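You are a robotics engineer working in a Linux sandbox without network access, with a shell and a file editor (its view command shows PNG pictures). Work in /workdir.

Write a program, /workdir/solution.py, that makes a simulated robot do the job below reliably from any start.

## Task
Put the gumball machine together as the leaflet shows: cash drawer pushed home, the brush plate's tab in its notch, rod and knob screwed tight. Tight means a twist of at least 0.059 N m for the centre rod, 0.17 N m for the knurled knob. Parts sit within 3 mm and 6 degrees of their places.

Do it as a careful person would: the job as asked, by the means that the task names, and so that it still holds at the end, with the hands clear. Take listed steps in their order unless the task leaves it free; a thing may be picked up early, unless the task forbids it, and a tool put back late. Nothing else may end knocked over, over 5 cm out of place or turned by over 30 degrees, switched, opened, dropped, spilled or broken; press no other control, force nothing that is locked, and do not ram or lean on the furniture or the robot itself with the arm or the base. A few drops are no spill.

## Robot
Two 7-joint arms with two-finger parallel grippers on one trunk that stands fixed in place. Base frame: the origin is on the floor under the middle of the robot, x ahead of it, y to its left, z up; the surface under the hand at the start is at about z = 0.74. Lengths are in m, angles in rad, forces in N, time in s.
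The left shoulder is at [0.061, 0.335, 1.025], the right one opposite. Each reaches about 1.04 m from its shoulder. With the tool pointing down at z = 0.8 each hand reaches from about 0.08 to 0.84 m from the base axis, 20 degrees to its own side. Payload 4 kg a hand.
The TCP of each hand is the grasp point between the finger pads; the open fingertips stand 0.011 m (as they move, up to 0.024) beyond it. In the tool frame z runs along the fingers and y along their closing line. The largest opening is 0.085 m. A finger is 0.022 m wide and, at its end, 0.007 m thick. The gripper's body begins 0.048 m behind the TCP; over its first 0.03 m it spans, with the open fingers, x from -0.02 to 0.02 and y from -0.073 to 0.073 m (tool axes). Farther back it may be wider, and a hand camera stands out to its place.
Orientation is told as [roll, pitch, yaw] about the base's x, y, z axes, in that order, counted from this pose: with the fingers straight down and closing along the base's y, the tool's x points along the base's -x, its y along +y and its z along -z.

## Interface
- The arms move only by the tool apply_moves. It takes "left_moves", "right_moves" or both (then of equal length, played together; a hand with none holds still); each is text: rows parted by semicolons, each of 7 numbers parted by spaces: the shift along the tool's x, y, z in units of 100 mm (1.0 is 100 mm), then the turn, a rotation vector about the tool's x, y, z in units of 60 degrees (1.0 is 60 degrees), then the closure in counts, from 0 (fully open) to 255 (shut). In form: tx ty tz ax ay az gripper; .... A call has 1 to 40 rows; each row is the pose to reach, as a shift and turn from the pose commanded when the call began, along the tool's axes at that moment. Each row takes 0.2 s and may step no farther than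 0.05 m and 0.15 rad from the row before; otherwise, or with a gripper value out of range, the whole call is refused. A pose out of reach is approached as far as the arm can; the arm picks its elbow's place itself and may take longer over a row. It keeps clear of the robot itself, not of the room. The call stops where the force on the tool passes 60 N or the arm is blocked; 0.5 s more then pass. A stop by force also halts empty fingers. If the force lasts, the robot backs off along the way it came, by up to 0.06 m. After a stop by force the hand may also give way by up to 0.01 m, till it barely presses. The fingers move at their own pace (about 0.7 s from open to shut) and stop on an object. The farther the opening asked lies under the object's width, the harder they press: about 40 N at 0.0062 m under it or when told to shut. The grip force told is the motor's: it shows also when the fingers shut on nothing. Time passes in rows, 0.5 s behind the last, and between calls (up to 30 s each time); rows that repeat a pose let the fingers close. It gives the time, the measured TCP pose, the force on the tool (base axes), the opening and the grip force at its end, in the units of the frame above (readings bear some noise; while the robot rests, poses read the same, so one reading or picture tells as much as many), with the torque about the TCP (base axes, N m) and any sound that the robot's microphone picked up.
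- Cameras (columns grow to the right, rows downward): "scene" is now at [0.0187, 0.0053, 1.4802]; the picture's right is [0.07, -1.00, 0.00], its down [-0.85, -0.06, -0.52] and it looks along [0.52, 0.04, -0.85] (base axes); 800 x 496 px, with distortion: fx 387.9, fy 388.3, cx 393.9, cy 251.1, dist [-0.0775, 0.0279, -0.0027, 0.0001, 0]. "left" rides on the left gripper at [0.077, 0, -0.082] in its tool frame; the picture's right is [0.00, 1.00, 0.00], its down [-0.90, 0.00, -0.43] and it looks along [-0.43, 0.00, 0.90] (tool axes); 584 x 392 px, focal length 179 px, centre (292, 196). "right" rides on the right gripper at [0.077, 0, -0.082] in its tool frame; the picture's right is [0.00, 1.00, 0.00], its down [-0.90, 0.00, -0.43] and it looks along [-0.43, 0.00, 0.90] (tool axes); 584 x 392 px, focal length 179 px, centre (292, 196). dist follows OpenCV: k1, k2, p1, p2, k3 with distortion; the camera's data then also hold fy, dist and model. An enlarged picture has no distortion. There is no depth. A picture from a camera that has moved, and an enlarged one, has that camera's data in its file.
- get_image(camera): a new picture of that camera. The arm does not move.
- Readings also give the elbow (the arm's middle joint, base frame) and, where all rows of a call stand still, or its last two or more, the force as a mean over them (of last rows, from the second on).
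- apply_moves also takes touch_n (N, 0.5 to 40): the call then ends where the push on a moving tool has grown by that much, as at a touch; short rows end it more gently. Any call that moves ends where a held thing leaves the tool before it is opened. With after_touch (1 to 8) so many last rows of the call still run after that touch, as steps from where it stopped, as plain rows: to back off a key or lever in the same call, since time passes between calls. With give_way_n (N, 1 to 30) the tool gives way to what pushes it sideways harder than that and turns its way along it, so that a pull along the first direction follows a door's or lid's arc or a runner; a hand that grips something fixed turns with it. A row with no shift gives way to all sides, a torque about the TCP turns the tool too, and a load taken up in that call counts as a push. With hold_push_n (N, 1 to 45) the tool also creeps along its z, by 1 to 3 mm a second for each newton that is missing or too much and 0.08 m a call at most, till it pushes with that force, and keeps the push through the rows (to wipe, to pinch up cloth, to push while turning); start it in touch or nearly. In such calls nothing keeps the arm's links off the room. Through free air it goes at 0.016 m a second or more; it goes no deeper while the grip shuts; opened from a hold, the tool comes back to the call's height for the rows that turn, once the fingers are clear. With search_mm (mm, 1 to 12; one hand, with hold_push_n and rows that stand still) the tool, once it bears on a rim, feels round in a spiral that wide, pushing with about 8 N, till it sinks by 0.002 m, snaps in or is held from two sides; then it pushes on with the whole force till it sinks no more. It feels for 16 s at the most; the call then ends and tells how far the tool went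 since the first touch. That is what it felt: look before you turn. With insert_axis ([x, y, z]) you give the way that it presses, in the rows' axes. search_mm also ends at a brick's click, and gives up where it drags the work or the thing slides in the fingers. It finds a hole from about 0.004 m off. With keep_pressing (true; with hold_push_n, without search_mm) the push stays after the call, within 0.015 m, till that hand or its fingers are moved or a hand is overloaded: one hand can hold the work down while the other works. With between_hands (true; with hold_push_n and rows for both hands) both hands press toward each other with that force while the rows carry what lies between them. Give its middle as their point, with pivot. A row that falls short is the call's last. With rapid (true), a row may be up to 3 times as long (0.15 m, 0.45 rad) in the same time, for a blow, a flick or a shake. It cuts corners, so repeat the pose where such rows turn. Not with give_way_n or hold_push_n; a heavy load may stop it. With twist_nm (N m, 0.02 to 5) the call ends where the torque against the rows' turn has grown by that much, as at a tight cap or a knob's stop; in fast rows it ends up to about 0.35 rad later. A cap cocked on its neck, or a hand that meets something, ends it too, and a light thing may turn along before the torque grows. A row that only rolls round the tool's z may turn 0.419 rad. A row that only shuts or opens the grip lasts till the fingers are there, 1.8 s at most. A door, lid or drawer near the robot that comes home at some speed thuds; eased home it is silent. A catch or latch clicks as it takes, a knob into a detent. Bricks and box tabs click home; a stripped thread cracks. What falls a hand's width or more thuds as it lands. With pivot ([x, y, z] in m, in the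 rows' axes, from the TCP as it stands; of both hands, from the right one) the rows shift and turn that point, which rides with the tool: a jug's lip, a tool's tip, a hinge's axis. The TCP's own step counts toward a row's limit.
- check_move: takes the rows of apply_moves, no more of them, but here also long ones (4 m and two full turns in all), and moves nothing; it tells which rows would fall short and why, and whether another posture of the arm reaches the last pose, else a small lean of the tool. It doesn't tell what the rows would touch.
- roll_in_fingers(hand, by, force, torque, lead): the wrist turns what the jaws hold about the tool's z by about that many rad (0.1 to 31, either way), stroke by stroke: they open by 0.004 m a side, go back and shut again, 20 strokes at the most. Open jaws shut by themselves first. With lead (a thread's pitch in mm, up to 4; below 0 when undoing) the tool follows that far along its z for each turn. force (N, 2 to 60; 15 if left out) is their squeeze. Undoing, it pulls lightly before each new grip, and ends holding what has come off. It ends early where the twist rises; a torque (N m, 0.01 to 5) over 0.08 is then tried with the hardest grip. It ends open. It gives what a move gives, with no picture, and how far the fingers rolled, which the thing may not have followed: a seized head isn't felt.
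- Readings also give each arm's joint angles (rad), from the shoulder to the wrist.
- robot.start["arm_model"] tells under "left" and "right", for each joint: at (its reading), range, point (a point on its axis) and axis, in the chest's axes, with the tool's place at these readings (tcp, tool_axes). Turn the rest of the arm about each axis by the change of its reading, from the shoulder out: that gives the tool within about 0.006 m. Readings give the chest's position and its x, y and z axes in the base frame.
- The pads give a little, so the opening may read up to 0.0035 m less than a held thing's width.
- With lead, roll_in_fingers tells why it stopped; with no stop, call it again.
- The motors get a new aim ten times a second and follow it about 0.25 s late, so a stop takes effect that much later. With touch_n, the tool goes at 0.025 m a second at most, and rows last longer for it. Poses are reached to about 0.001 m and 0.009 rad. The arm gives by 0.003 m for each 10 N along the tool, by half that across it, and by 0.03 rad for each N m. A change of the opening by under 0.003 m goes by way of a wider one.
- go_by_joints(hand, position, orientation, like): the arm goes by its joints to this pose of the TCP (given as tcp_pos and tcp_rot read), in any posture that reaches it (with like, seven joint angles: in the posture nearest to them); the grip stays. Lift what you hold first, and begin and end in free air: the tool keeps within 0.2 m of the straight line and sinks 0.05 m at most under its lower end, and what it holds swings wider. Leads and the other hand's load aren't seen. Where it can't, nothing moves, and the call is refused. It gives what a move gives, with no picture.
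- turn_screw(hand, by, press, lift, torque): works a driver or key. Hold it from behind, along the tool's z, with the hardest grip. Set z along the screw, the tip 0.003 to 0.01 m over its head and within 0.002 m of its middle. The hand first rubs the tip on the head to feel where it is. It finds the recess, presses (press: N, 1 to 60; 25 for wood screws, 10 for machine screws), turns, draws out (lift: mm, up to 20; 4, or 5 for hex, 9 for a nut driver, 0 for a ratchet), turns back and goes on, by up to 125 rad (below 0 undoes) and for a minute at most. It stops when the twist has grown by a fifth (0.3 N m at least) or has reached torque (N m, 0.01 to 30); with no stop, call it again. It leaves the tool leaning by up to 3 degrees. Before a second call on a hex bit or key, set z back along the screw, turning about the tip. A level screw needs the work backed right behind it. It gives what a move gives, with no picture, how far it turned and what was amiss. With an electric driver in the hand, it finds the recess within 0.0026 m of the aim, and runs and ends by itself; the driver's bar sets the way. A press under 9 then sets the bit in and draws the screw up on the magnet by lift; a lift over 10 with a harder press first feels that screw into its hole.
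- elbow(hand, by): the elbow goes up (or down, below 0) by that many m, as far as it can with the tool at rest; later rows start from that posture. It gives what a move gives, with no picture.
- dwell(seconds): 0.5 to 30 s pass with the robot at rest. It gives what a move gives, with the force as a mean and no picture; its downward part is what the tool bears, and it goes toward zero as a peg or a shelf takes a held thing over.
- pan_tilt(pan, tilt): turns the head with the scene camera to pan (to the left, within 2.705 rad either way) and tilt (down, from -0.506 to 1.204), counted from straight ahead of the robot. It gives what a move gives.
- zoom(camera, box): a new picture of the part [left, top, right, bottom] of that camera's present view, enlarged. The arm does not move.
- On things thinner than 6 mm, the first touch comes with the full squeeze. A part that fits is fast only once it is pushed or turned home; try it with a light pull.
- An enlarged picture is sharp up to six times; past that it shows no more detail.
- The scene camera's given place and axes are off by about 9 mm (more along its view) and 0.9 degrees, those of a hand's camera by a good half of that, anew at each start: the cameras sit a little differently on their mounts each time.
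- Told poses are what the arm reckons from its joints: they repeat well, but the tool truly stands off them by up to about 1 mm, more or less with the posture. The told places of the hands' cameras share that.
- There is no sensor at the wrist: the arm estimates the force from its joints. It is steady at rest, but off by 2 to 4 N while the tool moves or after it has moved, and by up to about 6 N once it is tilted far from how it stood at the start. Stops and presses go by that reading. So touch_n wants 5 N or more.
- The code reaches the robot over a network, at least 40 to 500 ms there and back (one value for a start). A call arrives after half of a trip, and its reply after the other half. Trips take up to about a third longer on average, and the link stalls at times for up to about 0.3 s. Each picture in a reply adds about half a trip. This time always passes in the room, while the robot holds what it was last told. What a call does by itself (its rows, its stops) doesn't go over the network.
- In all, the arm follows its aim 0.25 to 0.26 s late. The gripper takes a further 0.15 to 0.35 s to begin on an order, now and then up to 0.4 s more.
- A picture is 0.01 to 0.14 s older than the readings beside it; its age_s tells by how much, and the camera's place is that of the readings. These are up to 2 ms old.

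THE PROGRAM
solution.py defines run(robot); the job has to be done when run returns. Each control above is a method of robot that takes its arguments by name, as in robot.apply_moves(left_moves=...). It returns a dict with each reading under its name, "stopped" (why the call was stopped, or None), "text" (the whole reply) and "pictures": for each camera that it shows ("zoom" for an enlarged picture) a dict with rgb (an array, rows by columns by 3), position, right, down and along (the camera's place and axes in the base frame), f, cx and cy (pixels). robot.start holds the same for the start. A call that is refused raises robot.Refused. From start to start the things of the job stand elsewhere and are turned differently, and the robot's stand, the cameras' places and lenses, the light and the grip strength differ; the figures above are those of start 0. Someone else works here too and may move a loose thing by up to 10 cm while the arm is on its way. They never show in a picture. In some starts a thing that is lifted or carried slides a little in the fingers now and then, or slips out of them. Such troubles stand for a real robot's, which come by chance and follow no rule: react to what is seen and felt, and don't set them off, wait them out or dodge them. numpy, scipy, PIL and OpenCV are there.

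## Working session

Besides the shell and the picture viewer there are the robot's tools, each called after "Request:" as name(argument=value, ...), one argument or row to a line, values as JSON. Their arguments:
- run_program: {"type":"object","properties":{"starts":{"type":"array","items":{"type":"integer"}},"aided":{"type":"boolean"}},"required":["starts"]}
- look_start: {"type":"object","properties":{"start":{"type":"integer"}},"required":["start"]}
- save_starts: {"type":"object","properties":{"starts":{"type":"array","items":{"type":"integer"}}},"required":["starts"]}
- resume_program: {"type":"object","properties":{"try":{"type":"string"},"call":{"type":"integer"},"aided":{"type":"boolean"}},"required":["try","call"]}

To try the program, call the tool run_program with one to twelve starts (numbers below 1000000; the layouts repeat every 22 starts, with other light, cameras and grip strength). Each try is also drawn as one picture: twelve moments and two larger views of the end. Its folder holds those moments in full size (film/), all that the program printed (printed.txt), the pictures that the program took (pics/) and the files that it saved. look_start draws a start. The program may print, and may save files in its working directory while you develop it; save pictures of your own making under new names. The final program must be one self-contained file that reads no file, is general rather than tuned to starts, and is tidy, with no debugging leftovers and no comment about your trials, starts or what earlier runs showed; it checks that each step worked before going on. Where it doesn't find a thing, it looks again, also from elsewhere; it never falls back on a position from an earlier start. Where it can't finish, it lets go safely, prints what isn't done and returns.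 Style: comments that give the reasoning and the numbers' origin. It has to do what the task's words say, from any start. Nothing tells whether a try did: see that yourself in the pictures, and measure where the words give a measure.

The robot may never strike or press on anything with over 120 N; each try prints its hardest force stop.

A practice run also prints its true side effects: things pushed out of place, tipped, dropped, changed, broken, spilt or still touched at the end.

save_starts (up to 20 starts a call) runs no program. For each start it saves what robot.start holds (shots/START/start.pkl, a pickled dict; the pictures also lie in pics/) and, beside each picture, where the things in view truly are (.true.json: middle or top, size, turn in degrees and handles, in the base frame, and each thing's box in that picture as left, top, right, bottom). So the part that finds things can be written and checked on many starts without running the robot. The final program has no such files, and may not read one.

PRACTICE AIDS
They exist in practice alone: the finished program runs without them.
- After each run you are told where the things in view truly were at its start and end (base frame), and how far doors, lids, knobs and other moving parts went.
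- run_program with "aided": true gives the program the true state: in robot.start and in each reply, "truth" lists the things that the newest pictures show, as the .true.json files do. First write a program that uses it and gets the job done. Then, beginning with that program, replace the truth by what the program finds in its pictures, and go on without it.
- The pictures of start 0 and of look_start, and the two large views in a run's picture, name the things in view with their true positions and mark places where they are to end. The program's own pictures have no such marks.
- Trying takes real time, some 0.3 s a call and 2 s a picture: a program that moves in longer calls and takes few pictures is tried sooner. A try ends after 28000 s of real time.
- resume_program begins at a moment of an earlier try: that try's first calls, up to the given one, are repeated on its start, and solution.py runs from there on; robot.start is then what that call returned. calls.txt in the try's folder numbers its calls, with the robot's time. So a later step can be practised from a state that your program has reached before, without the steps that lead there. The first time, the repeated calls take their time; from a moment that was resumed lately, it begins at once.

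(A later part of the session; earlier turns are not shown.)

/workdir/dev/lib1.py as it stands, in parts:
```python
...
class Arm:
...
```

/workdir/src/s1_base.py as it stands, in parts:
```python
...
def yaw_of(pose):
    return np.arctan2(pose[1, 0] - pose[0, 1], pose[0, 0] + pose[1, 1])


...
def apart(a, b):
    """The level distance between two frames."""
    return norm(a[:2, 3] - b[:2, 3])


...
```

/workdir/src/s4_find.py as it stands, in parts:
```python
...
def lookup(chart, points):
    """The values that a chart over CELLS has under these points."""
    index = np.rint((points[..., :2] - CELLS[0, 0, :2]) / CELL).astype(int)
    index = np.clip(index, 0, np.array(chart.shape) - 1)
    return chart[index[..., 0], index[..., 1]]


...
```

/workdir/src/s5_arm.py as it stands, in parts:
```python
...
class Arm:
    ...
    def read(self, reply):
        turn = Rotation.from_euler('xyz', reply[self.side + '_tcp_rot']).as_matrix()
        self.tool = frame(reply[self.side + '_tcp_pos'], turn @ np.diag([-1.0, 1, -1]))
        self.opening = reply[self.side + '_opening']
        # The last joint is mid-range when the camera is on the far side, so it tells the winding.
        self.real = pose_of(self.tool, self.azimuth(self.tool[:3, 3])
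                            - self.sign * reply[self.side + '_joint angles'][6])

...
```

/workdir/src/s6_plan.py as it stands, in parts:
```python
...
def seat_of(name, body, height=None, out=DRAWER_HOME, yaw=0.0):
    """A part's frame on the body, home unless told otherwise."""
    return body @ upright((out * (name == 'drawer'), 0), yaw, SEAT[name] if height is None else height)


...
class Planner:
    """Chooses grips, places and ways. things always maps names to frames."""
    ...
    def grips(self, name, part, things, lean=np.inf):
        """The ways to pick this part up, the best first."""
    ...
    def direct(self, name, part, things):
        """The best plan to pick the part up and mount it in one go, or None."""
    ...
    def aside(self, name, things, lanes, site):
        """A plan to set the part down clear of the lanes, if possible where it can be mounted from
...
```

```bash
cd /workdir; cat src/s6_plan.py
```

```text
# ---------------------------------------------------------------- planning

ORDER = ('drawer', 'wheel', 'plate', 'rod', 'globe', 'ring', 'lid', 'knob')

# How a part is gripped: its width there, and the opening to come with; the height of the lowest
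# corner of the fingertips, and the middle of the contact, in the part's frame; the headings, as
# first and step from the part's x, or None for any; the greatest tilt with which it is mounted.
Grip = namedtuple('Grip', 'width opening low point headings lean')
GRIPS = dict(
    body=Grip(0.014, 0.036, 0.086, (0, 0, 0.094), None, 0.3),                   # by its post
    drawer=Grip(0.013, 0.034, 0.004, (0.0445, 0, 0.012), (0, np.pi), 0.3),      # by its handle
    wheel=Grip(0.024, 0.044, 0.013, (0, 0, 0.020), None, 0.3),                  # by the hubs,
    plate=Grip(0.033, 0.050, 0.0045, (0, 0.001, 0.010), (np.pi / 2, np.pi), 0.15),  # beside the springs
    rod=Grip(0.012, 0.040, 0.074, (0, 0, 0.092), (np.pi / 2, np.pi / 3), 0.6),  # across the flats
    globe=Grip(0.052, 0.076, 0.102, (0, 0, 0.108), None, 0.3),                  # by its neck
    ring=Grip(0.060, 0.080, 0.002, (0, 0, 0.008), None, 0.15),
    lid=Grip(0.022, 0.042, 0.0175, (0, 0, 0.022), None, 0.15),                  # by its boss
    knob=Grip(0.0245, 0.046, 0.003, (0, 0, 0.009), None, 0.0))

# Heights of a part's foot over the body's, found by touch: when home, and when it hovers clear of
# the stud that it goes over. Rod and knob bear on their threads this much above home.
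SEAT = dict(drawer=0.012, wheel=0.078, plate=0.089, rod=0.104, globe=0.094, ring=0.1975, lid=0.205, knob=0.231)
HOVER = dict(drawer=0.020, wheel=0.122, plate=0.122, rod=0.122, globe=0.250, ring=0.248, lid=0.248, knob=0.248)
THREAD = dict(rod=0.006, knob=0.006)
PITCH = 0.001
# The drawer's middle before the body's axis: hovering clear of the plinth, with its end on the
# plinth's lip, far enough in to stay when let go, and home.
DRAWER_CLEAR, DRAWER_LIP, DRAWER_IN, DRAWER_HOME = 0.120, 0.1055, 0.050, 0.0242
BACK = 0.075        # a hand comes from this far behind its grip, where its camera sees all the part
RAISE = 0.035       # a part is lifted straight up by this, which also frees the rod from its peg
TILTS = (0, 0.15, -0.15, 0.3, -0.3, 0.45, 0.6, 0.75)

Plan = namedtuple('Plan', 'cost arm grip goal')     # goal: the frame that the part is carried to


def seat_of(name, body, height=None, out=DRAWER_HOME, yaw=0.0):
    """A part's frame on the body, home unless told otherwise."""
    return body @ upright((out * (name == 'drawer'), 0), yaw, SEAT[name] if height is None else height)


def grip_pose(name, part, heading, tilt):
    grip = GRIPS[name]
    middle = put(part, np.array(grip.point))
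    # The pads are 22 mm wide, so a tilt lowers one corner.
    height = grip.low - grip.point[2] + fingertip(grip.width) * np.cos(tilt) + 0.011 * abs(np.sin(tilt))
    return np.r_[middle + height * (UP - np.tan(tilt) * unit(heading)), heading, tilt, 0]


def part_lumps(name, pose):
    """A part as flat lumps along its foot."""
    lumps = []
    for x, y, length, width, rounding, _ in SHAPES[name].columns:
        short = max(min(length, width), 0.008 * (length > 0))
        spots = product(*(np.linspace(-1, 1, 2 * int(np.ceil(size / 0.03)) + 1) * size if size > 0 else [0]
                          for size in (length - short, width - short)))
        lumps += [(x + u, y + v, 0, rounding + 1.25 * short, 0) for u, v in spots]
    return placed(pose, np.array(lumps))


def placed(pose, lumps):
    return np.c_[put(pose, lumps[:, :3]), lumps[:, 3:]]


def along(poses, lumps):
    """The lumps of a hand and its load, at each of these poses."""
    return np.array([placed(tool_frame(pose), lumps) for pose in poses])


def laden(name, held):
    return np.r_[hand_lumps(GRIPS[name].width), part_lumps(name, held)]


def gaps(lumps, things):
    """For each pose's lumps, how far they keep from these things (name: frame) or over them."""
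    least = np.full(lumps.shape[:-2], 1.0)
    for name, pose in things.items():
        columns = SHAPES[name].columns
        local = put(np.linalg.inv(pose), lumps[..., None, :3])
        beside = norm(np.maximum(abs(local[..., :2] - columns[:, :2]) - columns[:, 2:4], 0), axis=-1)
        gap = np.maximum(beside - columns[:, 4] - lumps[..., 3:4], local[..., 2] - columns[:, 5] - lumps[..., 4:])
        least = np.minimum(least, gap.min(axis=(-2, -1)))
    return least


def without(things, *names):
    return {name: pose for name, pose in things.items() if name not in names}


def cheapest(plans):
    return min(plans, key=lambda plan: plan.cost, default=None)


class Planner:
    """Chooses grips, places and ways. things always maps names to frames."""

    def __init__(self, arms, table):
        self.arms, self.table = arms, table

    def room(self, lumps):
        return (lookup(self.table.room, lumps) - lumps[..., 3]).min(axis=-1)

    def price(self, arm, poses, lumps, things):
        """What speaks against these poses: little room, tilt, a wound wrist. Infinite if they
        are out of reach or touch something."""
        if not all(arm.reaches(pose) for pose in poses):
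            return np.inf
        swept = along(poses, lumps)
        # The chart of tall things errs on the safe side: the leaflet leans away.
        gap = min(gaps(swept, things).min(), self.room(swept).min() + 0.005)
        if gap < 0.004 or (swept[..., 2] - swept[..., 4])[swept[..., 4] > 0.015].min() < TABLE + 0.005:
            return np.inf
        return (40 * max(0.022 - gap, 0) + abs(poses[0][4])
                + 0.05 * (poses[0][3] - arm.azimuth(poses[0])) ** 2)

    def grips(self, name, part, things, lean=np.inf):
        """The ways to pick this part up, the best first."""
        grip, plans = GRIPS[name], []
        for arm in self.arms:
            azimuth = arm.azimuth(part[:3, 3])
            if grip.headings:
                first, step = grip.headings
                headings = azimuth + wrap(yaw_of(part) + first + np.arange(0, 6.28, step) - azimuth)
            else:
                headings = azimuth + steps(2.4, 0.3)
            for heading, tilt in product(headings, TILTS):
                if abs(tilt) <= lean:
                    pose = grip_pose(name, part, heading, tilt)
                    poses = [pose, backed(pose, BACK / 2), backed(pose, BACK), shifted(pose, RAISE * UP)]
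                    cost = self.price(arm, poses, hand_lumps(grip.opening), without(things, name))
                    plans.append(Plan(cost, arm, pose, None))
        return sorted((plan for plan in plans if plan.cost < np.inf), key=lambda plan: plan.cost)

    def mounting(self, arm, name, held, things):
        """The cheapest way for this arm to mount a part that it holds so: cost and hovering frame."""
        body = things['body']
        if name == 'drawer':
            stops = [seat_of(name, body, HOVER[name], DRAWER_CLEAR), seat_of(name, body, out=DRAWER_LIP),
                     seat_of(name, body, out=0.08), seat_of(name, body, out=DRAWER_IN)]
            poses = [arm.pose_for(stop, held) for stop in stops]
            poses.append(shifted(poses[0], 0.05 * UP))
            cost = max(self.price(arm, poses, hand_lumps(GRIPS[name].opening), without(things, name)),
                       self.price(arm, poses, laden(name, held), without(things, name, 'body')))
            # With the camera over the drawer rather than behind its handle, both it and the body show.
            return cost + 0.2 * (held[0, 0] > 0), stops[0]
        yaws = [0.0]
        if name != 'plate':
            yaws = (arm.azimuth(body[:3, 3]) - arm.pose_for(body, held)[3]) + np.array([0, 0.5, -0.5, 1, -1, 1.6, -1.6])
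        beside = {other: pose for other, pose in things.items() if other != name and apart(pose, body) > 0.04}
        options = []
        for yaw in yaws:
            stops = [seat_of(name, body, height, yaw=yaw) for height in (HOVER[name], SEAT[name])]
            poses = [arm.pose_for(stop, held) for stop in stops]
            options.append((self.price(arm, poses, hand_lumps(GRIPS[name].opening), beside), stops[0]))
            if options[-1][0] < abs(poses[0][4]) + 0.05:
                break
        return min(options, key=lambda option: option[0])

    def direct(self, name, part, things):
        """The best plan to pick the part up and mount it in one go, or None."""
        plans, tried = [], set()
        for plan in self.grips(name, part, things, GRIPS[name].lean):
            # A round part can be mounted with any heading, so one grip for each arm and tilt will do.
            key = (plan.arm.side, plan.grip[4], plan.grip[3] * (name in ('drawer', 'plate')))
            if key not in tried:
                tried.add(key)
                cost, goal = self.mounting(plan.arm, name, np.linalg.inv(tool_frame(plan.grip)) @ part, things)
                plans.append(plan._replace(cost=plan.cost + cost, goal=goal))
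        return cheapest(plan for plan in plans if plan.cost < np.inf)

    def nominal(self, arm, name, part, tilt):
        """Whether the arm reaches a part at this frame with its camera on the far side."""
        return arm.reaches(grip_pose(name, part, arm.azimuth(part[:3, 3]), tilt))

    def mounters(self, name, body):
        """The arms and tilts that reach over the body with this part."""
        over = body @ upright((0, 0), z=HOVER[name] + 0.004)
        return [(arm, tilt) for arm, tilt in product(self.arms, TILTS)
                if 0 <= tilt <= GRIPS[name].lean and self.nominal(arm, name, over, tilt)]

    def aside(self, name, things, lanes, site):
        """A plan to set the part down clear of the lanes, if possible where it can be mounted from
        once the body stands at the site."""
        part, shape, others = things[name], SHAPES[name], without(things, name)
        spots = CELLS[::5, ::5][self.table.top[::5, ::5] > shape.radius + 0.02]
        lumps = np.c_[spots, np.tile([shape.radius, 0], (len(spots), 1))][:, None]
        free = np.minimum(gaps(lumps, others), gaps(lumps, {'body': site}) - 0.01)
        free = np.minimum(free, lookup(self.table.room, spots) - shape.radius - 0.01)
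        if len(lanes):
            beside = norm(spots[:, None, :2] - lanes[:, :2], axis=2) - lanes[:, 3] - shape.radius
            free = np.minimum(free, np.maximum(beside, lanes[:, 2] - lanes[:, 4] - TABLE - shape.height).min(axis=1))
        # A spot is good if it is near, roomy and at an easy reach for an arm that can mount the part.
        helpers = [arm for arm, _ in self.mounters(name, site)] or self.arms
        strain = np.min([abs(norm(spots[:, :2] - arm.shoulder[:2], axis=1) - 0.53) for arm in helpers], axis=0)
        way = norm(spots[:, :2] - part[:2, 3], axis=1)
        cost = way + 12 * np.maximum(0.05 - free, 0) + 6 * np.maximum(strain - 0.11, 0)
        grips = {}
        for plan in self.grips(name, part, things):
            grips.setdefault((plan.arm.side, plan.grip[4], plan.grip[3] * bool(GRIPS[name].headings)), plan)
        grips = list(grips.values())
        grips = [plan for plan in grips if plan.cost < grips[0].cost + 0.5][:8]
        plans, stopgap = [], None
        for i in [i for i in np.argsort(cost) if free[i] > 0.022]:
            if plans and cost[i] + grips[0].cost > cheapest(plans).cost or len(plans) > 5:
                break
            for plan, turn in product(grips, (0, 0.6, -0.6, 1.2, -1.2, 1.9, -1.9)):
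                held = np.linalg.inv(tool_frame(plan.grip)) @ part
                goal = upright(spots[i], yaw_of(part) + plan.arm.azimuth(spots[i]) + turn - plan.grip[3])
                pose = plan.arm.pose_for(goal, held)
                extra = self.price(plan.arm, [pose, backed(pose, BACK), shifted(pose, RAISE * UP)],
                                   hand_lumps(GRIPS[name].opening), others)
                if extra == np.inf:
                    continue
                option = plan._replace(cost=plan.cost + extra + cost[i], goal=goal)
                stopgap = stopgap or (option if way[i] > 0.04 else None)
                # What blocks the drawer now is cleared away before its turn.
                later = {'body': site} if len(lanes) else {**others, 'body': site}
                onward = self.direct(name, goal, later)
                if onward:
                    plans.append(option._replace(cost=option.cost + onward.cost))
                if not GRIPS[name].headings:
                    break
        return cheapest(plans) or stopgap

    def pushing(self, things):
        """A plan for shut fingertips to push the drawer home; its pose is the one at the end."""
        drawer, plans = seat_of('drawer', things['body']), []
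        out = drawer[:3, 0]
        for arm, side, tilt in product(self.arms, (0, np.pi), TILTS[:6]):
            azimuth = arm.azimuth(drawer[:3, 3])
            pose = grip_pose('drawer', drawer, azimuth + wrap(yaw_of(drawer) + side - azimuth), tilt)
            # From the grip on the handle to behind it: its last 7.5 mm, half a pad, and what a
            # tilt brings forward of the pad over the handle's height.
            pose = shifted(pose, out * (0.0075 + 0.011 / np.cos(tilt) + 0.007 * abs(np.tan(tilt))))
            poses = [pose, shifted(pose, 0.036 * out), shifted(pose, 0.036 * out + 0.06 * UP)]
            plans.append(Plan(self.price(arm, poses, hand_lumps(0.0), without(things, 'drawer')), arm, pose, None))
        return cheapest(plan for plan in plans if plan.cost < np.inf)

    def drawer_lane(self, fixed):
        """The cost and the lumps of the easiest way to put the drawer in, or None."""
        drawer, options = seat_of('drawer', fixed['body']), []
        push = self.pushing(fixed)
        for arm, side, tilt in product(self.arms if push else (), (0, np.pi), TILTS[:5]):
            held = np.linalg.inv(tool_frame(grip_pose('drawer', drawer, yaw_of(drawer) + side, tilt))) @ drawer
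            options.append((self.mounting(arm, 'drawer', held, fixed)[0], arm, held))
        cost, arm, held = min(options, key=lambda option: option[0], default=(np.inf, None, None))
        if cost == np.inf:
            return None
        poses = [arm.pose_for(seat_of('drawer', fixed['body'], out=out), held)
                 for out in np.linspace(DRAWER_IN, DRAWER_CLEAR, 4)]
        lumps = np.r_[hand_lumps(GRIPS['drawer'].opening), part_lumps('drawer', held)]
        return cost + push.cost, np.vstack([*along(poses, lumps), *along([push.grip], hand_lumps(0.0))])

    def site(self, things):
        """Where the body is to stand. Returns its frame, the lanes that its way there and the
        drawer's need, and the parts in those. Each part to be handled twice costs 1."""
        body = things['body']
        fixed = {name: things[name] for name in ('block', 'rod') if name in things}
        loose = without(things, 'body', *fixed)
        picks = {name: {(arm, tilt) for arm, tilt in product(self.arms, TILTS)
                        if self.nominal(arm, name, moved(things[name], np.r_[RAISE * UP, 0, 0, 0]), tilt)}
                 for name in ORDER[1:] if name in things}
        options = []
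        for shift in product(steps(0.24, 0.02), steps(0.24, 0.02), [0]):
            site, way = moved(body, np.r_[shift, 0, 0, 0]), norm(shift)
            if way and (way < 0.025 or lookup(self.table.top, site[:3, 3]) < 0.09
                        or lookup(self.table.room, site[:3, 3]) < 0.13):
                continue
            # A slid body ends a few mm off its aim, so it is aimed well inside the reach.
            spare = moved(site, np.r_[0.012 * unit(0.0) * bool(way), 0, 0, 0])
            able = {name: set(self.mounters(name, spare)) for name in ORDER[1:]}
            if not all(able.values()) or 'rod' in picks and not able['rod'] & picks['rod']:
                continue
            track = np.vstack([part_lumps('body', moved(body, np.r_[np.array(shift) * share, 0, 0, 0]))
                               for share in np.linspace(0.3, 1, 2 + int(way / 0.03))])[:None if way else 0]
            if way and gaps(track, fixed) < 0.008:
                continue
            blockers = {name for name in loose if way and gaps(track, {name: loose[name]}) < 0.008}
            twice = {name for name in picks if not able[name] & picks[name]}
            options.append((0.7 * bool(way) + 6 * way, blockers, twice, site, track))
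        best = None
        for cost, blockers, twice, site, track in sorted(options, key=lambda o: o[0] + len(o[1] | o[2])):
            if best and cost + len(blockers | twice) > best[0]:
                break
            lane = self.drawer_lane({**fixed, 'body': site})
            if lane:
                blockers = blockers | {name for name in without(loose, 'drawer')
                                       if gaps(lane[1], {name: loose[name]}) < 0.01}
                cost += lane[0] + len(blockers | twice)
                if not best or cost < best[0]:
                    best = (cost, site, np.r_[track, lane[1]], sorted(blockers))
        if not best:
            raise GiveUp('there is no place for the body where the hands can work on it')
        return best[1:]

    def route(self, arm, goal, lumps, things, least):
        """Poses that lead up, over and down to the goal: as low as the things allow, but at
        least this high. Near tall things the hand turns on a detour toward the robot."""
        def polar(pose):
            azimuth = arm.azimuth(pose)
            return np.r_[norm(pose[:2] - arm.shoulder[:2]), azimuth / 2, pose[2], pose[3] - azimuth, pose[4:]]

        def plain(pose):
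            return np.r_[arm.shoulder[:2] + pose[0] * unit(2 * pose[1])[:2], pose[2], pose[3] + 2 * pose[1], pose[4:]]

        start, end = polar(arm.pose), polar(goal)
        best = None
        for height, detour in product(np.arange(least, 1.2, 0.025), (0, 0.5, 1)):
            up, over = (np.r_[pose[:2], max(pose[2], height), pose[3:]] for pose in (start, end))
            place = (up[:3] + over[:3]) / 2
            place[:2] += detour * (np.array([0.5, -0.2 * arm.sign]) - place[:2])
            stops = [start, up, *([np.r_[place, up[3:]], np.r_[place, over[3:]]] if detour else []), over, end]
            poses = [arm.pose] + [arm.in_reach(plain(pose)) for a, b in zip(stops, stops[1:]) if norm(b - a) > 1e-4
                                  for pose in between(a, b, 0.022, 0.09)] + [goal]
            swept = along(poses, lumps)
            way = np.r_[0, np.cumsum(norm(np.diff(poses, axis=0)[:, :2], axis=1))]
            lacks = []
            for gap in (gaps(swept, things), self.room(swept)):
                # Near its ends, a way needs no more room than they have.
                need = np.minimum(0.022, np.minimum(gap[0] + way / 3, gap[-1] + (way[-1] - way) / 3) - 0.003)
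                lacks.append(max((need - gap).max(), 0))
            cost = 50 * lacks[0] + 10 * lacks[1] + height + 0.05 * detour
            if not best or cost < best[0]:
                best = (cost, lacks[0], poses[1:])
            if best[0] <= height + 0.025:
                break
        if best[1] > 0.012:
            raise Setback(f'the {arm.side} hand has no free way')
        return best[2]
```

```bash
cd /workdir; cat dev/vt.py; cat dev/t3.py; cat dev/mos.py; ls shots; ls shots/0 runs/007_start0 runs/007_start0/pics | head -80
```

```text
import pickle,sys,time
for f in ('s1_base','s2_shapes','s3_view','s4_find','s5_arm','s6_plan'): exec(open('/workdir/src/%s.py'%f).read())
exec(open('/workdir/dev/models.py').read())
np.set_printoptions(precision=3,suppress=True,linewidth=170)
def tpose(t):
    n=t['name'].split()[-1]; y=np.radians(t['yaw']); c=np.array(t['centre'])
    c=c+{'body':.006,'plate':.0027}.get(n,0)*unit(y+np.pi/2)
    return upright(c,y,t['foot_top_z'][0])
def drawv(v,pic,items,sc=1,gam=.75):
    im=(255*(pic['rgb'][:,:,::-1]/255.)**gam).astype(np.uint8); im=cv2.resize(im,None,fx=sc,fy=sc,interpolation=cv2.INTER_CUBIC)
    for s,T in items:
        px=v.project(s,T)[1]
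        for u,ok in zip(px,v.sample(1-v.hidden,px)):
            if abs(u).max()<5000: cv2.circle(im,tuple(int(k) for k in ((u+.5)*sc-.5)*16),12,(0,255,255) if ok else (255,0,255),-1,cv2.LINE_AA,4)
    return im
def mosaic(ims,n,fn='/workdir/pics/m1.png',size=None):
    size=size or ims[0].shape[1::-1]; ims=[cv2.resize(i,size,interpolation=cv2.INTER_AREA) for i in ims]
    while len(ims)%n: ims.append(ims[0]*0)
    cv2.imwrite(fn,np.vstack([np.hstack(ims[i:i+n]) for i in range(0,len(ims),n)]))
def adjust(name,views,poses,group,free,dims,mounts=None,reaches=(2,1.2,.8,.6),turn=True):
    """views[i] shows poses[group[i]]; refine dims and poses"""
    dims=dict(dims)
    for reach in reaches:
        S=build(name,dims); rows=[];res=[]
        for v,gi in zip(views,group):
            T=poses[gi]; sn=v.snap(S,T,reach*MM); m=v.misses(T,sn)
            J=np.zeros((len(m),len(free)+3*len(poses)))
            allp=S.edges(T,v.eye)[0]
            for k,f in enumerate(free):
                S2=build(name,{**dims,f:dims[f]+.02}); S2.tubes=S2.blocks=(); p2=S2.edges(T,v.eye)[0]
                from scipy.spatial import cKDTree
                dd,ii=cKDTree(p2).query(sn[0]); q=np.where(dd[:,None]<.06*MM,p2[ii],sn[0])
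                J[:,k]=(v.misses(T,(q,*sn[1:]))-m)/.02
            for k,e in enumerate(([MM,0,0,0,0,0],[0,MM,0,0,0,0],[0,0,0,0,0,.02*turn])):
                J[:,len(free)+3*gi+k]=(v.misses(moved(T,np.array(e)*.01),sn)-m)/.01
            rows.append(J);res.append(m)
        J=np.vstack(rows);m=np.concatenate(res); x=np.zeros(J.shape[1])
        for it in range(15):
            w=1/(1+((m+J@x)/(reach/3))**2); x=-np.linalg.solve((J.T*w)@J+.05*np.eye(len(x)),(J.T*w)@m)
        for k,f in enumerate(free): dims[f]+=x[k]
        poses=[moved(T,np.r_[x[len(free)+3*i:][:2]*MM,0,0,0,x[len(free)+3*i+2]*.02*turn]) for i,T in enumerate(poses)]
    print(name,'med %.3f'%np.median(abs(m+J@x)),' '.join('%s=%.2f'%(f,dims[f]) for f in free))
    return dims,poses
exec(open('/workdir/dev/vt.py').read())
def stitch(Z,k):
    f=Z[0]['f']*k
    lo=np.min([[-z['cx']/z['f'],-z['cy']/z['f']] for z in Z],0); hi=np.max([[(z['rgb'].shape[1]-z['cx'])/z['f'],(z['rgb'].shape[0]-z['cy'])/z['f']] for z in Z],0)
    W,H=((hi-lo)*f).astype(int); acc=np.zeros((H,W,3));w=np.zeros((H,W,1))
    for z in Z:
        s=f/z['f']; M=np.array([[s,0,-lo[0]*f-.5-s*(z['cx']-.5)],[0,s,-lo[1]*f-.5-s*(z['cy']-.5)]])
        m=cv2.warpAffine(cv2.distanceTransform(np.pad(np.ones(np.array(z['rgb'].shape[:2])-2,np.uint8),1),cv2.DIST_L2,3),M,(int(W),int(H)))[...,None]
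        acc+=m*cv2.warpAffine(z['rgb'],M,(int(W),int(H)));w+=m
    im=acc/np.maximum(w,1e-6)
    if k<1: im=cv2.GaussianBlur(im,(0,0),0.7)+np.random.randn(H,W,3)*1.5
    return {**Z[0],'rgb':np.clip(im,0,255).astype(np.uint8),'f':f,'cx':-lo[0]*f,'cy':-lo[1]*f}
k=float(sys.argv[1]); ims=[]; maps=[]
for i in range(12):
    t0=time.time()
    L=pickle.load(open(f'/workdir/runs/007_start{i}/log.pkl','rb')); pic=stitch(L['zoom'],k); v=View(pic,camera_of(pic),np.zeros(6))
    TR={t['name'].split()[-1]:tpose(t) for t in L['truth']}; TR['block']=TR['rod']
    tb=Table(v,{}); parts={}; out=''
    for n in 'body block lid wheel drawer ring plate globe knob'.split():
        allowed=(tb.top>-(0.07 if n in('body','globe') else 0.03))
        c=candidates(v,n,tb)
        if not c: out+=' %s NONE'%n; continue
        m,T=c[0]; e=apart(T,TR[n])*1000 if n in TR else -1
        ey=np.degrees(wrap(yaw_of(T)-yaw_of(TR[n]),SHAPES[n].period)) if SHAPES[n].period and n in TR else 0
        out+=' %s %.2f/%.2f%s%s'%(n,m,c[1][0] if len(c)>1 else 0,' E%d'%e if e>38 or e<0 else '',' Y%d'%ey if abs(ey)>8 else '')
        if m>0.3:
            parts[n]=T; v.hidden|=v.outline(T,SHAPES[n].solids)
            if n=='block': parts['rod']=moved(T,np.r_[0,0,PEG,0,0,0]); v.hidden|=v.outline(parts['rod'],SHAPES['rod'].solids)
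    print(i,'%.1fs'%(time.time()-t0),out)
    v.hidden[:]=0; tb=Table(v,parts)
    im=drawv(v,pic,[(SHAPES[n],T) for n,T in parts.items()])
    for ch,col in((tb.top,(255,0,0)),(tb.room,(0,0,255))):
        for u in v.pixels(CELLS[(ch>0)&(ch<.005)]): cv2.circle(im,tuple(int(x) for x in u),2,col,-1)
    ims.append(im); maps.append((tb,parts,TR))
mosaic(ims,3,size=(640,400))
pickle.dump(maps,open('/workdir/dev/maps.pkl','wb'))
import sys,cv2,numpy as np,glob
# mos.py out cols files...
cols=int(sys.argv[1]); fs=sys.argv[2:]
ims=[]
for f in fs:
    im=cv2.resize(cv2.imread(f),(584,392),interpolation=cv2.INTER_AREA); cv2.putText(im,f.split('/')[-1],(5,15),0,.5,(0,255,255)); ims.append(im)
while len(ims)%cols: ims.append(ims[0]*0)
cv2.imwrite('/workdir/pics/m1.png',np.vstack([np.hstack(ims[i:i+cols]) for i in range(0,len(ims),cols)]))
0
1
10
11
2
3
4
5
6
7
8
9
runs/007_start0:
calls.txt
film
film.png
log.pkl
pics
printed.txt
solution.py

runs/007_start0/pics:
000_left.json
000_left.png
000_right.json
000_right.png
000_scene.json
000_scene.png
011_scene.json
011_scene.png
012_zoom.json
012_zoom.png
013_zoom.json
013_zoom.png
014_zoom.json
014_zoom.png
015_zoom.json
015_zoom.png

shots/0:
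pics
start.pkl
```

View /workdir/start0/pics/000_scene.png

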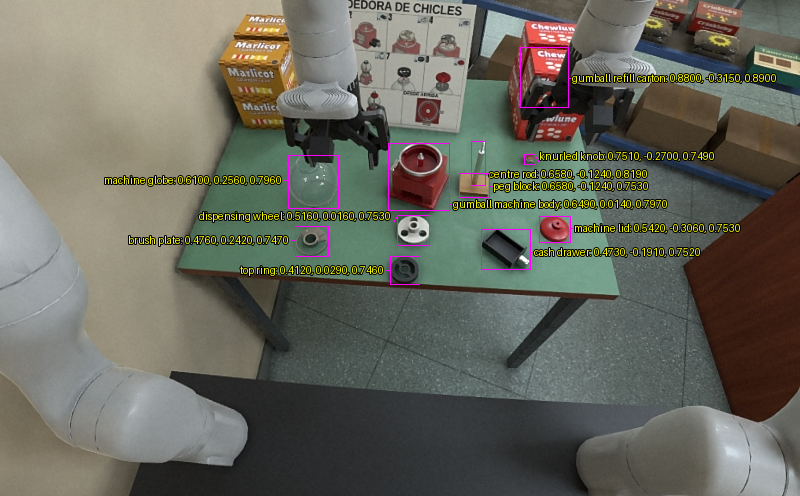

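```bash
cd /workdir; cat dev/lib2.py; cat dev/e12.py; cat dev/e11.py
```

```text
by=np.radians(-110); B=np.array([0.518,0.087])+0.006*unit(by+np.pi/2)
def tell(a,tag,name,r=0.06):
    t=truth(a.zoom_on(a.real[:3]-[0,0,.02],r)); d=t.get(name)
    if d: print(tag,name,'rel',((np.array(d['centre'][:2])-B)*1000).round(1),d['foot_top_z'],d['yaw'],d['tilt'],'body',t.get('body',{}).get('centre'),t.get('body',{}).get('yaw'))
    a.show('  '); print('  ',extra(a.reply)[:400])
def pick(a,c,base,h,w,heading,z=0.95):
    a.travel([*c,base+h+tip(w)+0.04],heading,z=z,width=min(w+0.02,0.085))
    a.by(dz=-0.04,step=0.02); a.move(width=0); a.show('shut')
    return h+tip(w)
def run(robot):
    L=Arm(robot,'left'); R=Arm(robot,'right')
    if R.gf>5:
        R.move(width=0.04); R.by(dz=0.08); robot.dwell(seconds=5); tell(R,'released','rod')
        R.by(dz=-0.08); R.move(width=0); tell(R,'regrip','rod')
        R.by(dz=0.01); tell(R,'pull','rod')
        return
    h=L.pose[3]
    for d in (-0.06,0.06,0):
        L.move([*L.pose[:3],h+d],turn=0.02,hold_push_n=4); tell(L,'wiggle %g'%d,'plate')
    L.move(width=0.045); L.by(dz=0.06); tell(L,'off','plate')
def run(robot):
    R=Arm(robot,'right')
    name='rod' if R.real[2]<0.97 else 'knob'
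    for tq in ((0.1,0.1,0.14,0.18,0.24,0.32,0.45) if name=='rod' else (0.25,0.25,0.32,0.4,0.5,0.65)):
        r=robot.roll_in_fingers(hand='right',by=3,force=15,torque=tq,lead=1.0); R.read(r); R.pose=R.real.copy()
        t=truth(R.zoom_on(R.real[:3]-[0,0,.08],.1))
        print(tq,t[name]['yaw'],t[name]['foot_top_z'],t['body']['yaw'],extra(r))
```

```bash
cd /workdir; cat > dev/t4.py <<'EOF'
exec(open('/workdir/dev/vt.py').read())
maps=pickle.load(open('/workdir/dev/maps.pkl','rb'))
class FR: pass
for i in map(int,sys.argv[1:]):
    tb,parts,TR=maps[i]
    r=FR(); r.start=pickle.load(open(f'/workdir/shots/{i}/start.pkl','rb'))
    arms=[Arm(r,'left'),Arm(r,'right')]
    for a in arms: a.pose=a.parking
    P=Planner(arms,tb)
    things={n:TR.get(n,parts.get(n)) for n in SHAPES}
    things['block']=parts['block'].copy(); things['block'][:2,3]=TR['rod'][:2,3]
    t0=time.time()
    try:
        site,lanes,blockers=P.site(things)
    except GiveUp as e:
        print(i,e); continue
    print(i,'body',things['body'][:2,3],'yaw %.0f'%np.degrees(yaw_of(things['body'])),'shift',(site-things['body'])[:2,3],blockers,'%.1fs'%(time.time()-t0))
    def show(tag,n,p,t0):
        print('   ',tag,n,'NONE' if not p else '%s cost %.2f grip %s goal %s'%(p.arm.side,p.cost,p.grip[:5].round(2),p.goal[:2,3].round(2)),'%.1fs'%(time.time()-t0))
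    for n in blockers:
        t0=time.time(); p=P.aside(n,things,lanes,site); show('aside',n,p,t0)
        if p: things[n]=p.goal
    if apart(site,things['body'])>0.001:
        g=P.grips('body',things['body'],things); print('    body grips',len(g),g[0].arm.side if g else None)
    things['body']=site
    for n in ORDER:
        t0=time.time(); p=P.direct(n,things[n],things)
        if not p:
            p=P.aside(n,things,np.zeros((0,5)),site); show('aside',n,p,t0)
            if not p: continue
            things[n]=p.goal; t0=time.time(); p=P.direct(n,things[n],things)
        if not p or p.cost>0.6 or time.time()-t0>1: show('direct',n,p,t0)
        if p:
            things[n]=seat_of(n,site)
EOF
python3 dev/t4.py 0 1 2 3 4 5 6 7 8 9 10 11
```

```text
0 body [0.647 0.008] yaw 161 shift [-0.1   0.06] ['wheel'] 1.9s
    aside wheel left cost 0.25 grip [ 0.52  0.02  0.78 -0.91  0.  ] goal [ 0.48 -0.06] 0.3s
    body grips 163 left
1 body [0.652 0.191] yaw 36 shift [0. 0.] [] 1.3s
    aside drawer right cost 2.19 grip [ 0.83 -0.15  0.77  0.49  0.3 ] goal [0.52 0.08] 0.6s
    direct drawer left cost 0.97 grip [0.56 0.09 0.77 0.14 0.15] goal [0.75 0.26] 0.0s
    direct wheel left cost 0.60 grip [ 0.81  0.11  0.78 -0.29  0.3 ] goal [0.65 0.19] 0.0s
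2 body [0.609 0.074] yaw -21 shift [-0.08  0.  ] [] 1.5s
    body grips 186 left
    aside lid right cost 1.13 grip [0.76 0.03 0.78 0.79 0.45] goal [ 0.64 -0.06] 0.5s
3 body [0.716 0.208] yaw -98 shift [-0.04 -0.02] [] 1.7s
    body grips 85 left
    direct drawer left cost 0.61 grip [ 0.51 -0.11  0.77 -0.77  0.  ] goal [0.66 0.07] 0.0s
    direct ring left cost 0.86 grip [ 0.76  0.07  0.76 -0.97  0.15] goal [0.68 0.19] 0.0s
    aside lid right cost 0.25 grip [ 0.71 -0.23  0.78  0.76  0.  ] goal [ 0.52 -0.1 ] 0.2s
4 body [0.659 0.185] yaw -42 shift [-0.06  0.02] [] 1.3s
    body grips 128 left
    direct drawer left cost 0.63 grip [ 0.47 -0.2   0.77 -3.16  0.  ] goal [0.69 0.13] 0.0s
    direct rod right cost 0.60 grip [ 0.71 -0.14  0.85 -0.02  0.3 ] goal [0.6  0.21] 0.0s
5 body [0.575 0.024] yaw -62 shift [-0.04 -0.02] [] 1.6s
    body grips 215 left
    aside ring left cost 1.12 grip [ 0.81 -0.    0.76 -0.42  0.45] goal [0.66 0.12] 0.4s
6 body [0.582 0.09 ] yaw 130 shift [0. 0.] ['wheel'] 1.7s
    aside wheel left cost 0.41 grip [ 0.43  0.19  0.78 -0.38  0.  ] goal [ 0.48 -0.22] 0.3s
7 body [0.686 0.102] yaw -165 shift [-0.06 -0.06] ['ring'] 2.2s
    aside ring left cost 0.07 grip [ 0.5   0.07  0.76 -0.54  0.  ] goal [0.48 0.14] 0.3s
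    body grips 115 left
    direct rod right cost 0.91 grip [ 0.82 -0.04  0.85  0.86  0.45] goal [0.63 0.04] 0.0s
    aside globe left cost 1.69 grip [ 0.83  0.2   0.87 -0.18  0.6 ] goal [0.68 0.24] 0.5s
    aside knob left cost 0.95 grip [ 0.57 -0.05  0.77 -2.13 -0.3 ] goal [ 0.52 -0.06] 0.4s
8 body [0.692 0.277] yaw 167 shift [0. 0.] [] 0.8s
    aside drawer right cost 1.08 grip [ 0.69 -0.04  0.77  0.03  0.  ] goal [ 0.54 -0.06] 1.3s
9 body [0.524 0.085] yaw -110 shift [0. 0.] [] 1.0s
    aside plate left cost 0.28 grip [0.46 0.35 0.77 0.03 0.  ] goal [0.48 0.36] 0.2s
    aside knob right cost 0.39 grip [ 0.75 -0.13  0.77  0.28  0.15] goal [ 0.68 -0.18] 0.2s
10 body [ 0.657 -0.05 ] yaw 38 shift [-0.1  -0.06] ['lid'] 1.7s
    aside lid left cost 0.14 grip [ 0.53 -0.13  0.78 -0.78  0.  ] goal [ 0.4  -0.16] 0.2s
    body grips 135 right
    aside plate NONE 0.0s
    aside globe left cost 2.04 grip [ 0.9  -0.01  0.86 -0.39  0.75] goal [ 0.54 -0.4 ] 0.5s
11 body [ 0.547 -0.023] yaw -60 shift [-0.04  0.  ] [] 2.2s
    body grips 228 left
    direct drawer right cost 1.12 grip [ 0.48 -0.35  0.77  2.29  0.  ] goal [ 0.57 -0.13] 0.0s
```

```bash
cd /workdir; grep -il "side effect" runs/*/printed.txt | head; tail -5 runs/018_start9/printed.txt | cut -c1-600; grep -l "drag" dev/e*.py; cat > /tmp/a.py <<'EOF'
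exec(open('/workdir/dev/vt.py').read())
maps=pickle.load(open('/workdir/dev/maps.pkl','rb'))
for i in range(12):
    tb,parts,TR=maps[i]
    print(i,' '.join('%s(%.2f,%.2f,%.0f|%.2f)'%(n,*T[:2,3],np.degrees(yaw_of(T)),lookup(tb.room,T[:3,3])) for n,T in TR.items() if n in SHAPES and n!='block'))
EOF
python3 /tmp/a.py
```

```text
   t=106 [ 0.5237  0.0858  0.8574 -3.4766 -0.002  -0.005 ] F [1.2 1.8 5.5] T [ 0.12  0.08 -0.06] w 32.8 gf 39
   
off plate rel [-4.6  1.1] [0.829, 0.843] -110.0 0 body [0.518, 0.087, 0.797] -110.0
   t=110 [ 0.5237  0.0844  0.916  -3.4766 -0.002  -0.003 ] F [-0.4  0.2 -0.6] T [-0.1   0.    0.06] w 45.6 gf 0
   
0 body(0.65,0.01,161|0.22) drawer(0.47,-0.19,-130|0.23) wheel(0.52,0.02,-88|0.36) plate(0.47,0.24,79|0.22) globe(0.61,0.26,8|0.25) ring(0.41,0.03,-136|0.38) lid(0.54,-0.31,-93|0.15) rod(0.66,-0.12,-93|0.21) knob(0.75,-0.27,4|0.09)
1 body(0.65,0.19,36|0.26) drawer(0.79,-0.17,28|0.09) wheel(0.82,0.11,-153|0.09) plate(0.54,0.42,-106|0.20) globe(0.70,0.43,-161|0.18) ring(0.49,-0.06,-124|0.30) lid(0.56,-0.19,100|0.18) rod(0.66,-0.03,-120|0.25) knob(0.50,-0.14,2|0.22)
2 body(0.61,0.07,-21|0.22) drawer(0.53,-0.08,-20|0.28) wheel(0.51,0.22,-105|0.28) plate(0.59,0.43,30|0.08) globe(0.69,0.24,-79|0.14) ring(0.56,-0.30,-35|0.14) lid(0.77,0.04,-136|0.06) rod(0.72,-0.16,-125|0.09) knob(0.64,-0.22,-62|0.16)
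3 body(0.72,0.21,-98|0.09) drawer(0.54,-0.14,136|0.24) wheel(0.54,0.27,-128|0.25) plate(0.48,0.43,-4|0.16) globe(0.67,0.43,100|0.15) ring(0.76,0.07,74|0.06) lid(0.71,-0.23,39|0.10) rod(0.61,-0.02,-130|0.21) knob(0.45,0.12,-44|0.33)
4 body(0.66,0.19,-42|0.18) drawer(0.51,-0.20,179|0.24) wheel(0.47,0.22,-23|0.23) plate(0.49,0.08,106|0.35) globe(0.59,0.38,111|0.12) ring(0.46,-0.07,100|0.30) lid(0.62,-0.11,3|0.24) rod(0.71,-0.14,-91|0.17) knob(0.57,0.00,-131|0.29)
5 body(0.58,0.02,-62|0.36) drawer(0.55,-0.29,130|0.14) wheel(0.73,0.12,123|0.21) plate(0.55,0.17,167|0.32) globe(0.69,0.25,-88|0.24) ring(0.82,-0.01,-91|0.12) lid(0.75,-0.26,-95|0.14) rod(0.70,-0.08,-85|0.22) knob(0.56,-0.16,171|0.26)
6 body(0.58,0.09,130|0.30) drawer(0.49,-0.08,-94|0.32) wheel(0.43,0.19,-152|0.24) plate(0.48,0.38,45|0.15) globe(0.61,0.33,77|0.22) ring(0.76,-0.09,52|0.12) lid(0.74,-0.33,-155|0.10) rod(0.60,-0.10,-98|0.27) knob(0.44,0.02,-173|0.39)
7 body(0.69,0.10,-165|0.22) drawer(0.53,-0.26,-168|0.11) wheel(0.57,0.24,-96|0.30) plate(0.76,0.36,-161|0.11) globe(0.84,0.20,93|0.05) ring(0.50,0.07,-71|0.40) lid(0.68,-0.24,-135|0.12) rod(0.82,-0.03,-101|0.08) knob(0.58,-0.04,-1|0.31)
8 body(0.69,0.28,167|0.18) drawer(0.65,-0.04,2|0.26) wheel(0.54,0.19,-18|0.33) plate(0.55,0.39,161|0.22) globe(0.67,0.51,-2|0.14) ring(0.72,0.15,66|0.18) lid(0.58,-0.20,85|0.13) rod(0.66,0.05,-103|0.25) knob(0.51,0.07,-94|0.40)
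9 body(0.52,0.08,-110|0.34) drawer(0.56,-0.24,133|0.18) wheel(0.53,0.25,89|0.28) plate(0.46,0.35,92|0.16) globe(0.69,0.16,96|0.17) ring(0.71,-0.03,88|0.16) lid(0.70,-0.27,155|0.14) rod(0.59,-0.06,-120|0.28) knob(0.75,-0.13,-145|0.13)
10 body(0.66,-0.05,38|0.27) drawer(0.45,-0.31,66|0.16) wheel(0.68,0.11,69|0.19) plate(0.83,0.22,22|0.16) globe(0.91,-0.01,120|0.13) ring(0.74,-0.20,-24|0.10) lid(0.53,-0.13,52|0.29) rod(0.57,-0.26,-100|0.19) knob(0.58,0.03,91|0.22)
11 body(0.55,-0.02,-60|0.29) drawer(0.45,-0.32,-49|0.10) wheel(0.74,0.06,34|0.09) plate(0.59,0.17,143|0.24) globe(0.61,0.40,68|0.14) ring(0.45,-0.18,168|0.20) lid(0.63,-0.31,-159|0.10) rod(0.69,-0.12,-82|0.14) knob(0.70,-0.05,-176|0.13)
```

```bash
cd /workdir; python3 dev/t3.py 0.6
```

```text
0 5.8s  body 0.44/0.14 Y-178 block 0.79/0.00 lid 0.69/0.00 wheel 0.67/0.20 drawer 0.58/0.58 ring 0.69/0.00 plate 0.73/0.14 globe 0.45/0.14 knob 0.48/0.21
1 5.8s  body 0.52/0.11 Y-179 block 0.76/0.33 lid 0.77/0.00 wheel 0.58/0.19 drawer 0.64/0.64 ring 0.65/0.00 plate 0.60/0.15 globe 0.36/0.11 knob 0.35/0.31
2 3.9s  body 0.66/0.00 Y90 block 0.77/0.34 lid 0.62/0.00 wheel 0.72/0.16 drawer 0.58/0.58 ring 0.66/0.00 plate 0.68/0.14 globe 0.47/0.16 knob 0.48/0.21
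3 5.6s  body 0.56/0.12 block 0.80/0.00 lid 0.70/0.00 wheel 0.72/0.19 drawer 0.52/0.52 ring 0.65/0.00 plate 0.77/0.16 globe 0.50/0.15 knob 0.52/0.16
4 5.7s  body 0.55/0.54 Y89 block 0.78/0.00 lid 0.71/0.00 wheel 0.69/0.56 drawer 0.54/0.54 ring 0.63/0.00 plate 0.62/0.16 globe 0.45/0.18 knob 0.48/0.14
5 5.9s  body 0.53/0.53 block 0.84/0.34 lid 0.71/0.00 wheel 0.63/0.21 drawer 0.60/0.60 ring 0.61/0.06 plate 0.68/0.14 globe 0.42/0.13 knob 0.42/0.19
6 4.7s  body 0.54/0.13 block 0.80/0.34 lid 0.60/0.00 wheel 0.69/0.21 drawer 0.60/0.25 ring 0.63/0.00 plate 0.65/0.17 globe 0.43/0.18 knob 0.47/0.14
7 5.7s  body 0.53/0.10 block 0.83/0.34 lid 0.74/0.00 wheel 0.71/0.17 drawer 0.51/0.42 ring 0.69/0.00 plate 0.55/0.18 globe 0.39/0.10 knob 0.46/0.21
8 5.6s  body 0.52/0.52 block 0.80/0.30 lid 0.74/0.00 wheel 0.66/0.13 drawer 0.60/0.60 ring 0.70/0.00 plate 0.70/0.15 globe 0.44/0.11 knob 0.50/0.23
9 5.7s  body 0.61/0.10 block 0.83/0.35 lid 0.71/0.00 wheel 0.76/0.16 drawer 0.55/0.55 ring 0.68/0.05 plate 0.75/0.15 globe 0.47/0.09 knob 0.48/0.18
10 4.6s  body 0.55/0.09 block 0.79/0.00 lid 0.71/0.00 wheel 0.67/0.17 drawer 0.54/0.51 ring 0.70/0.00 plate 0.58/0.16 globe 0.41/0.14 knob 0.59/0.14
11 5.8s  body 0.63/0.12 block 0.82/0.35 lid 0.70/0.00 wheel 0.70/0.18 drawer 0.61/0.60 ring 0.68/0.07 plate 0.76/0.14 globe 0.55/0.09 knob 0.47/0.28
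```

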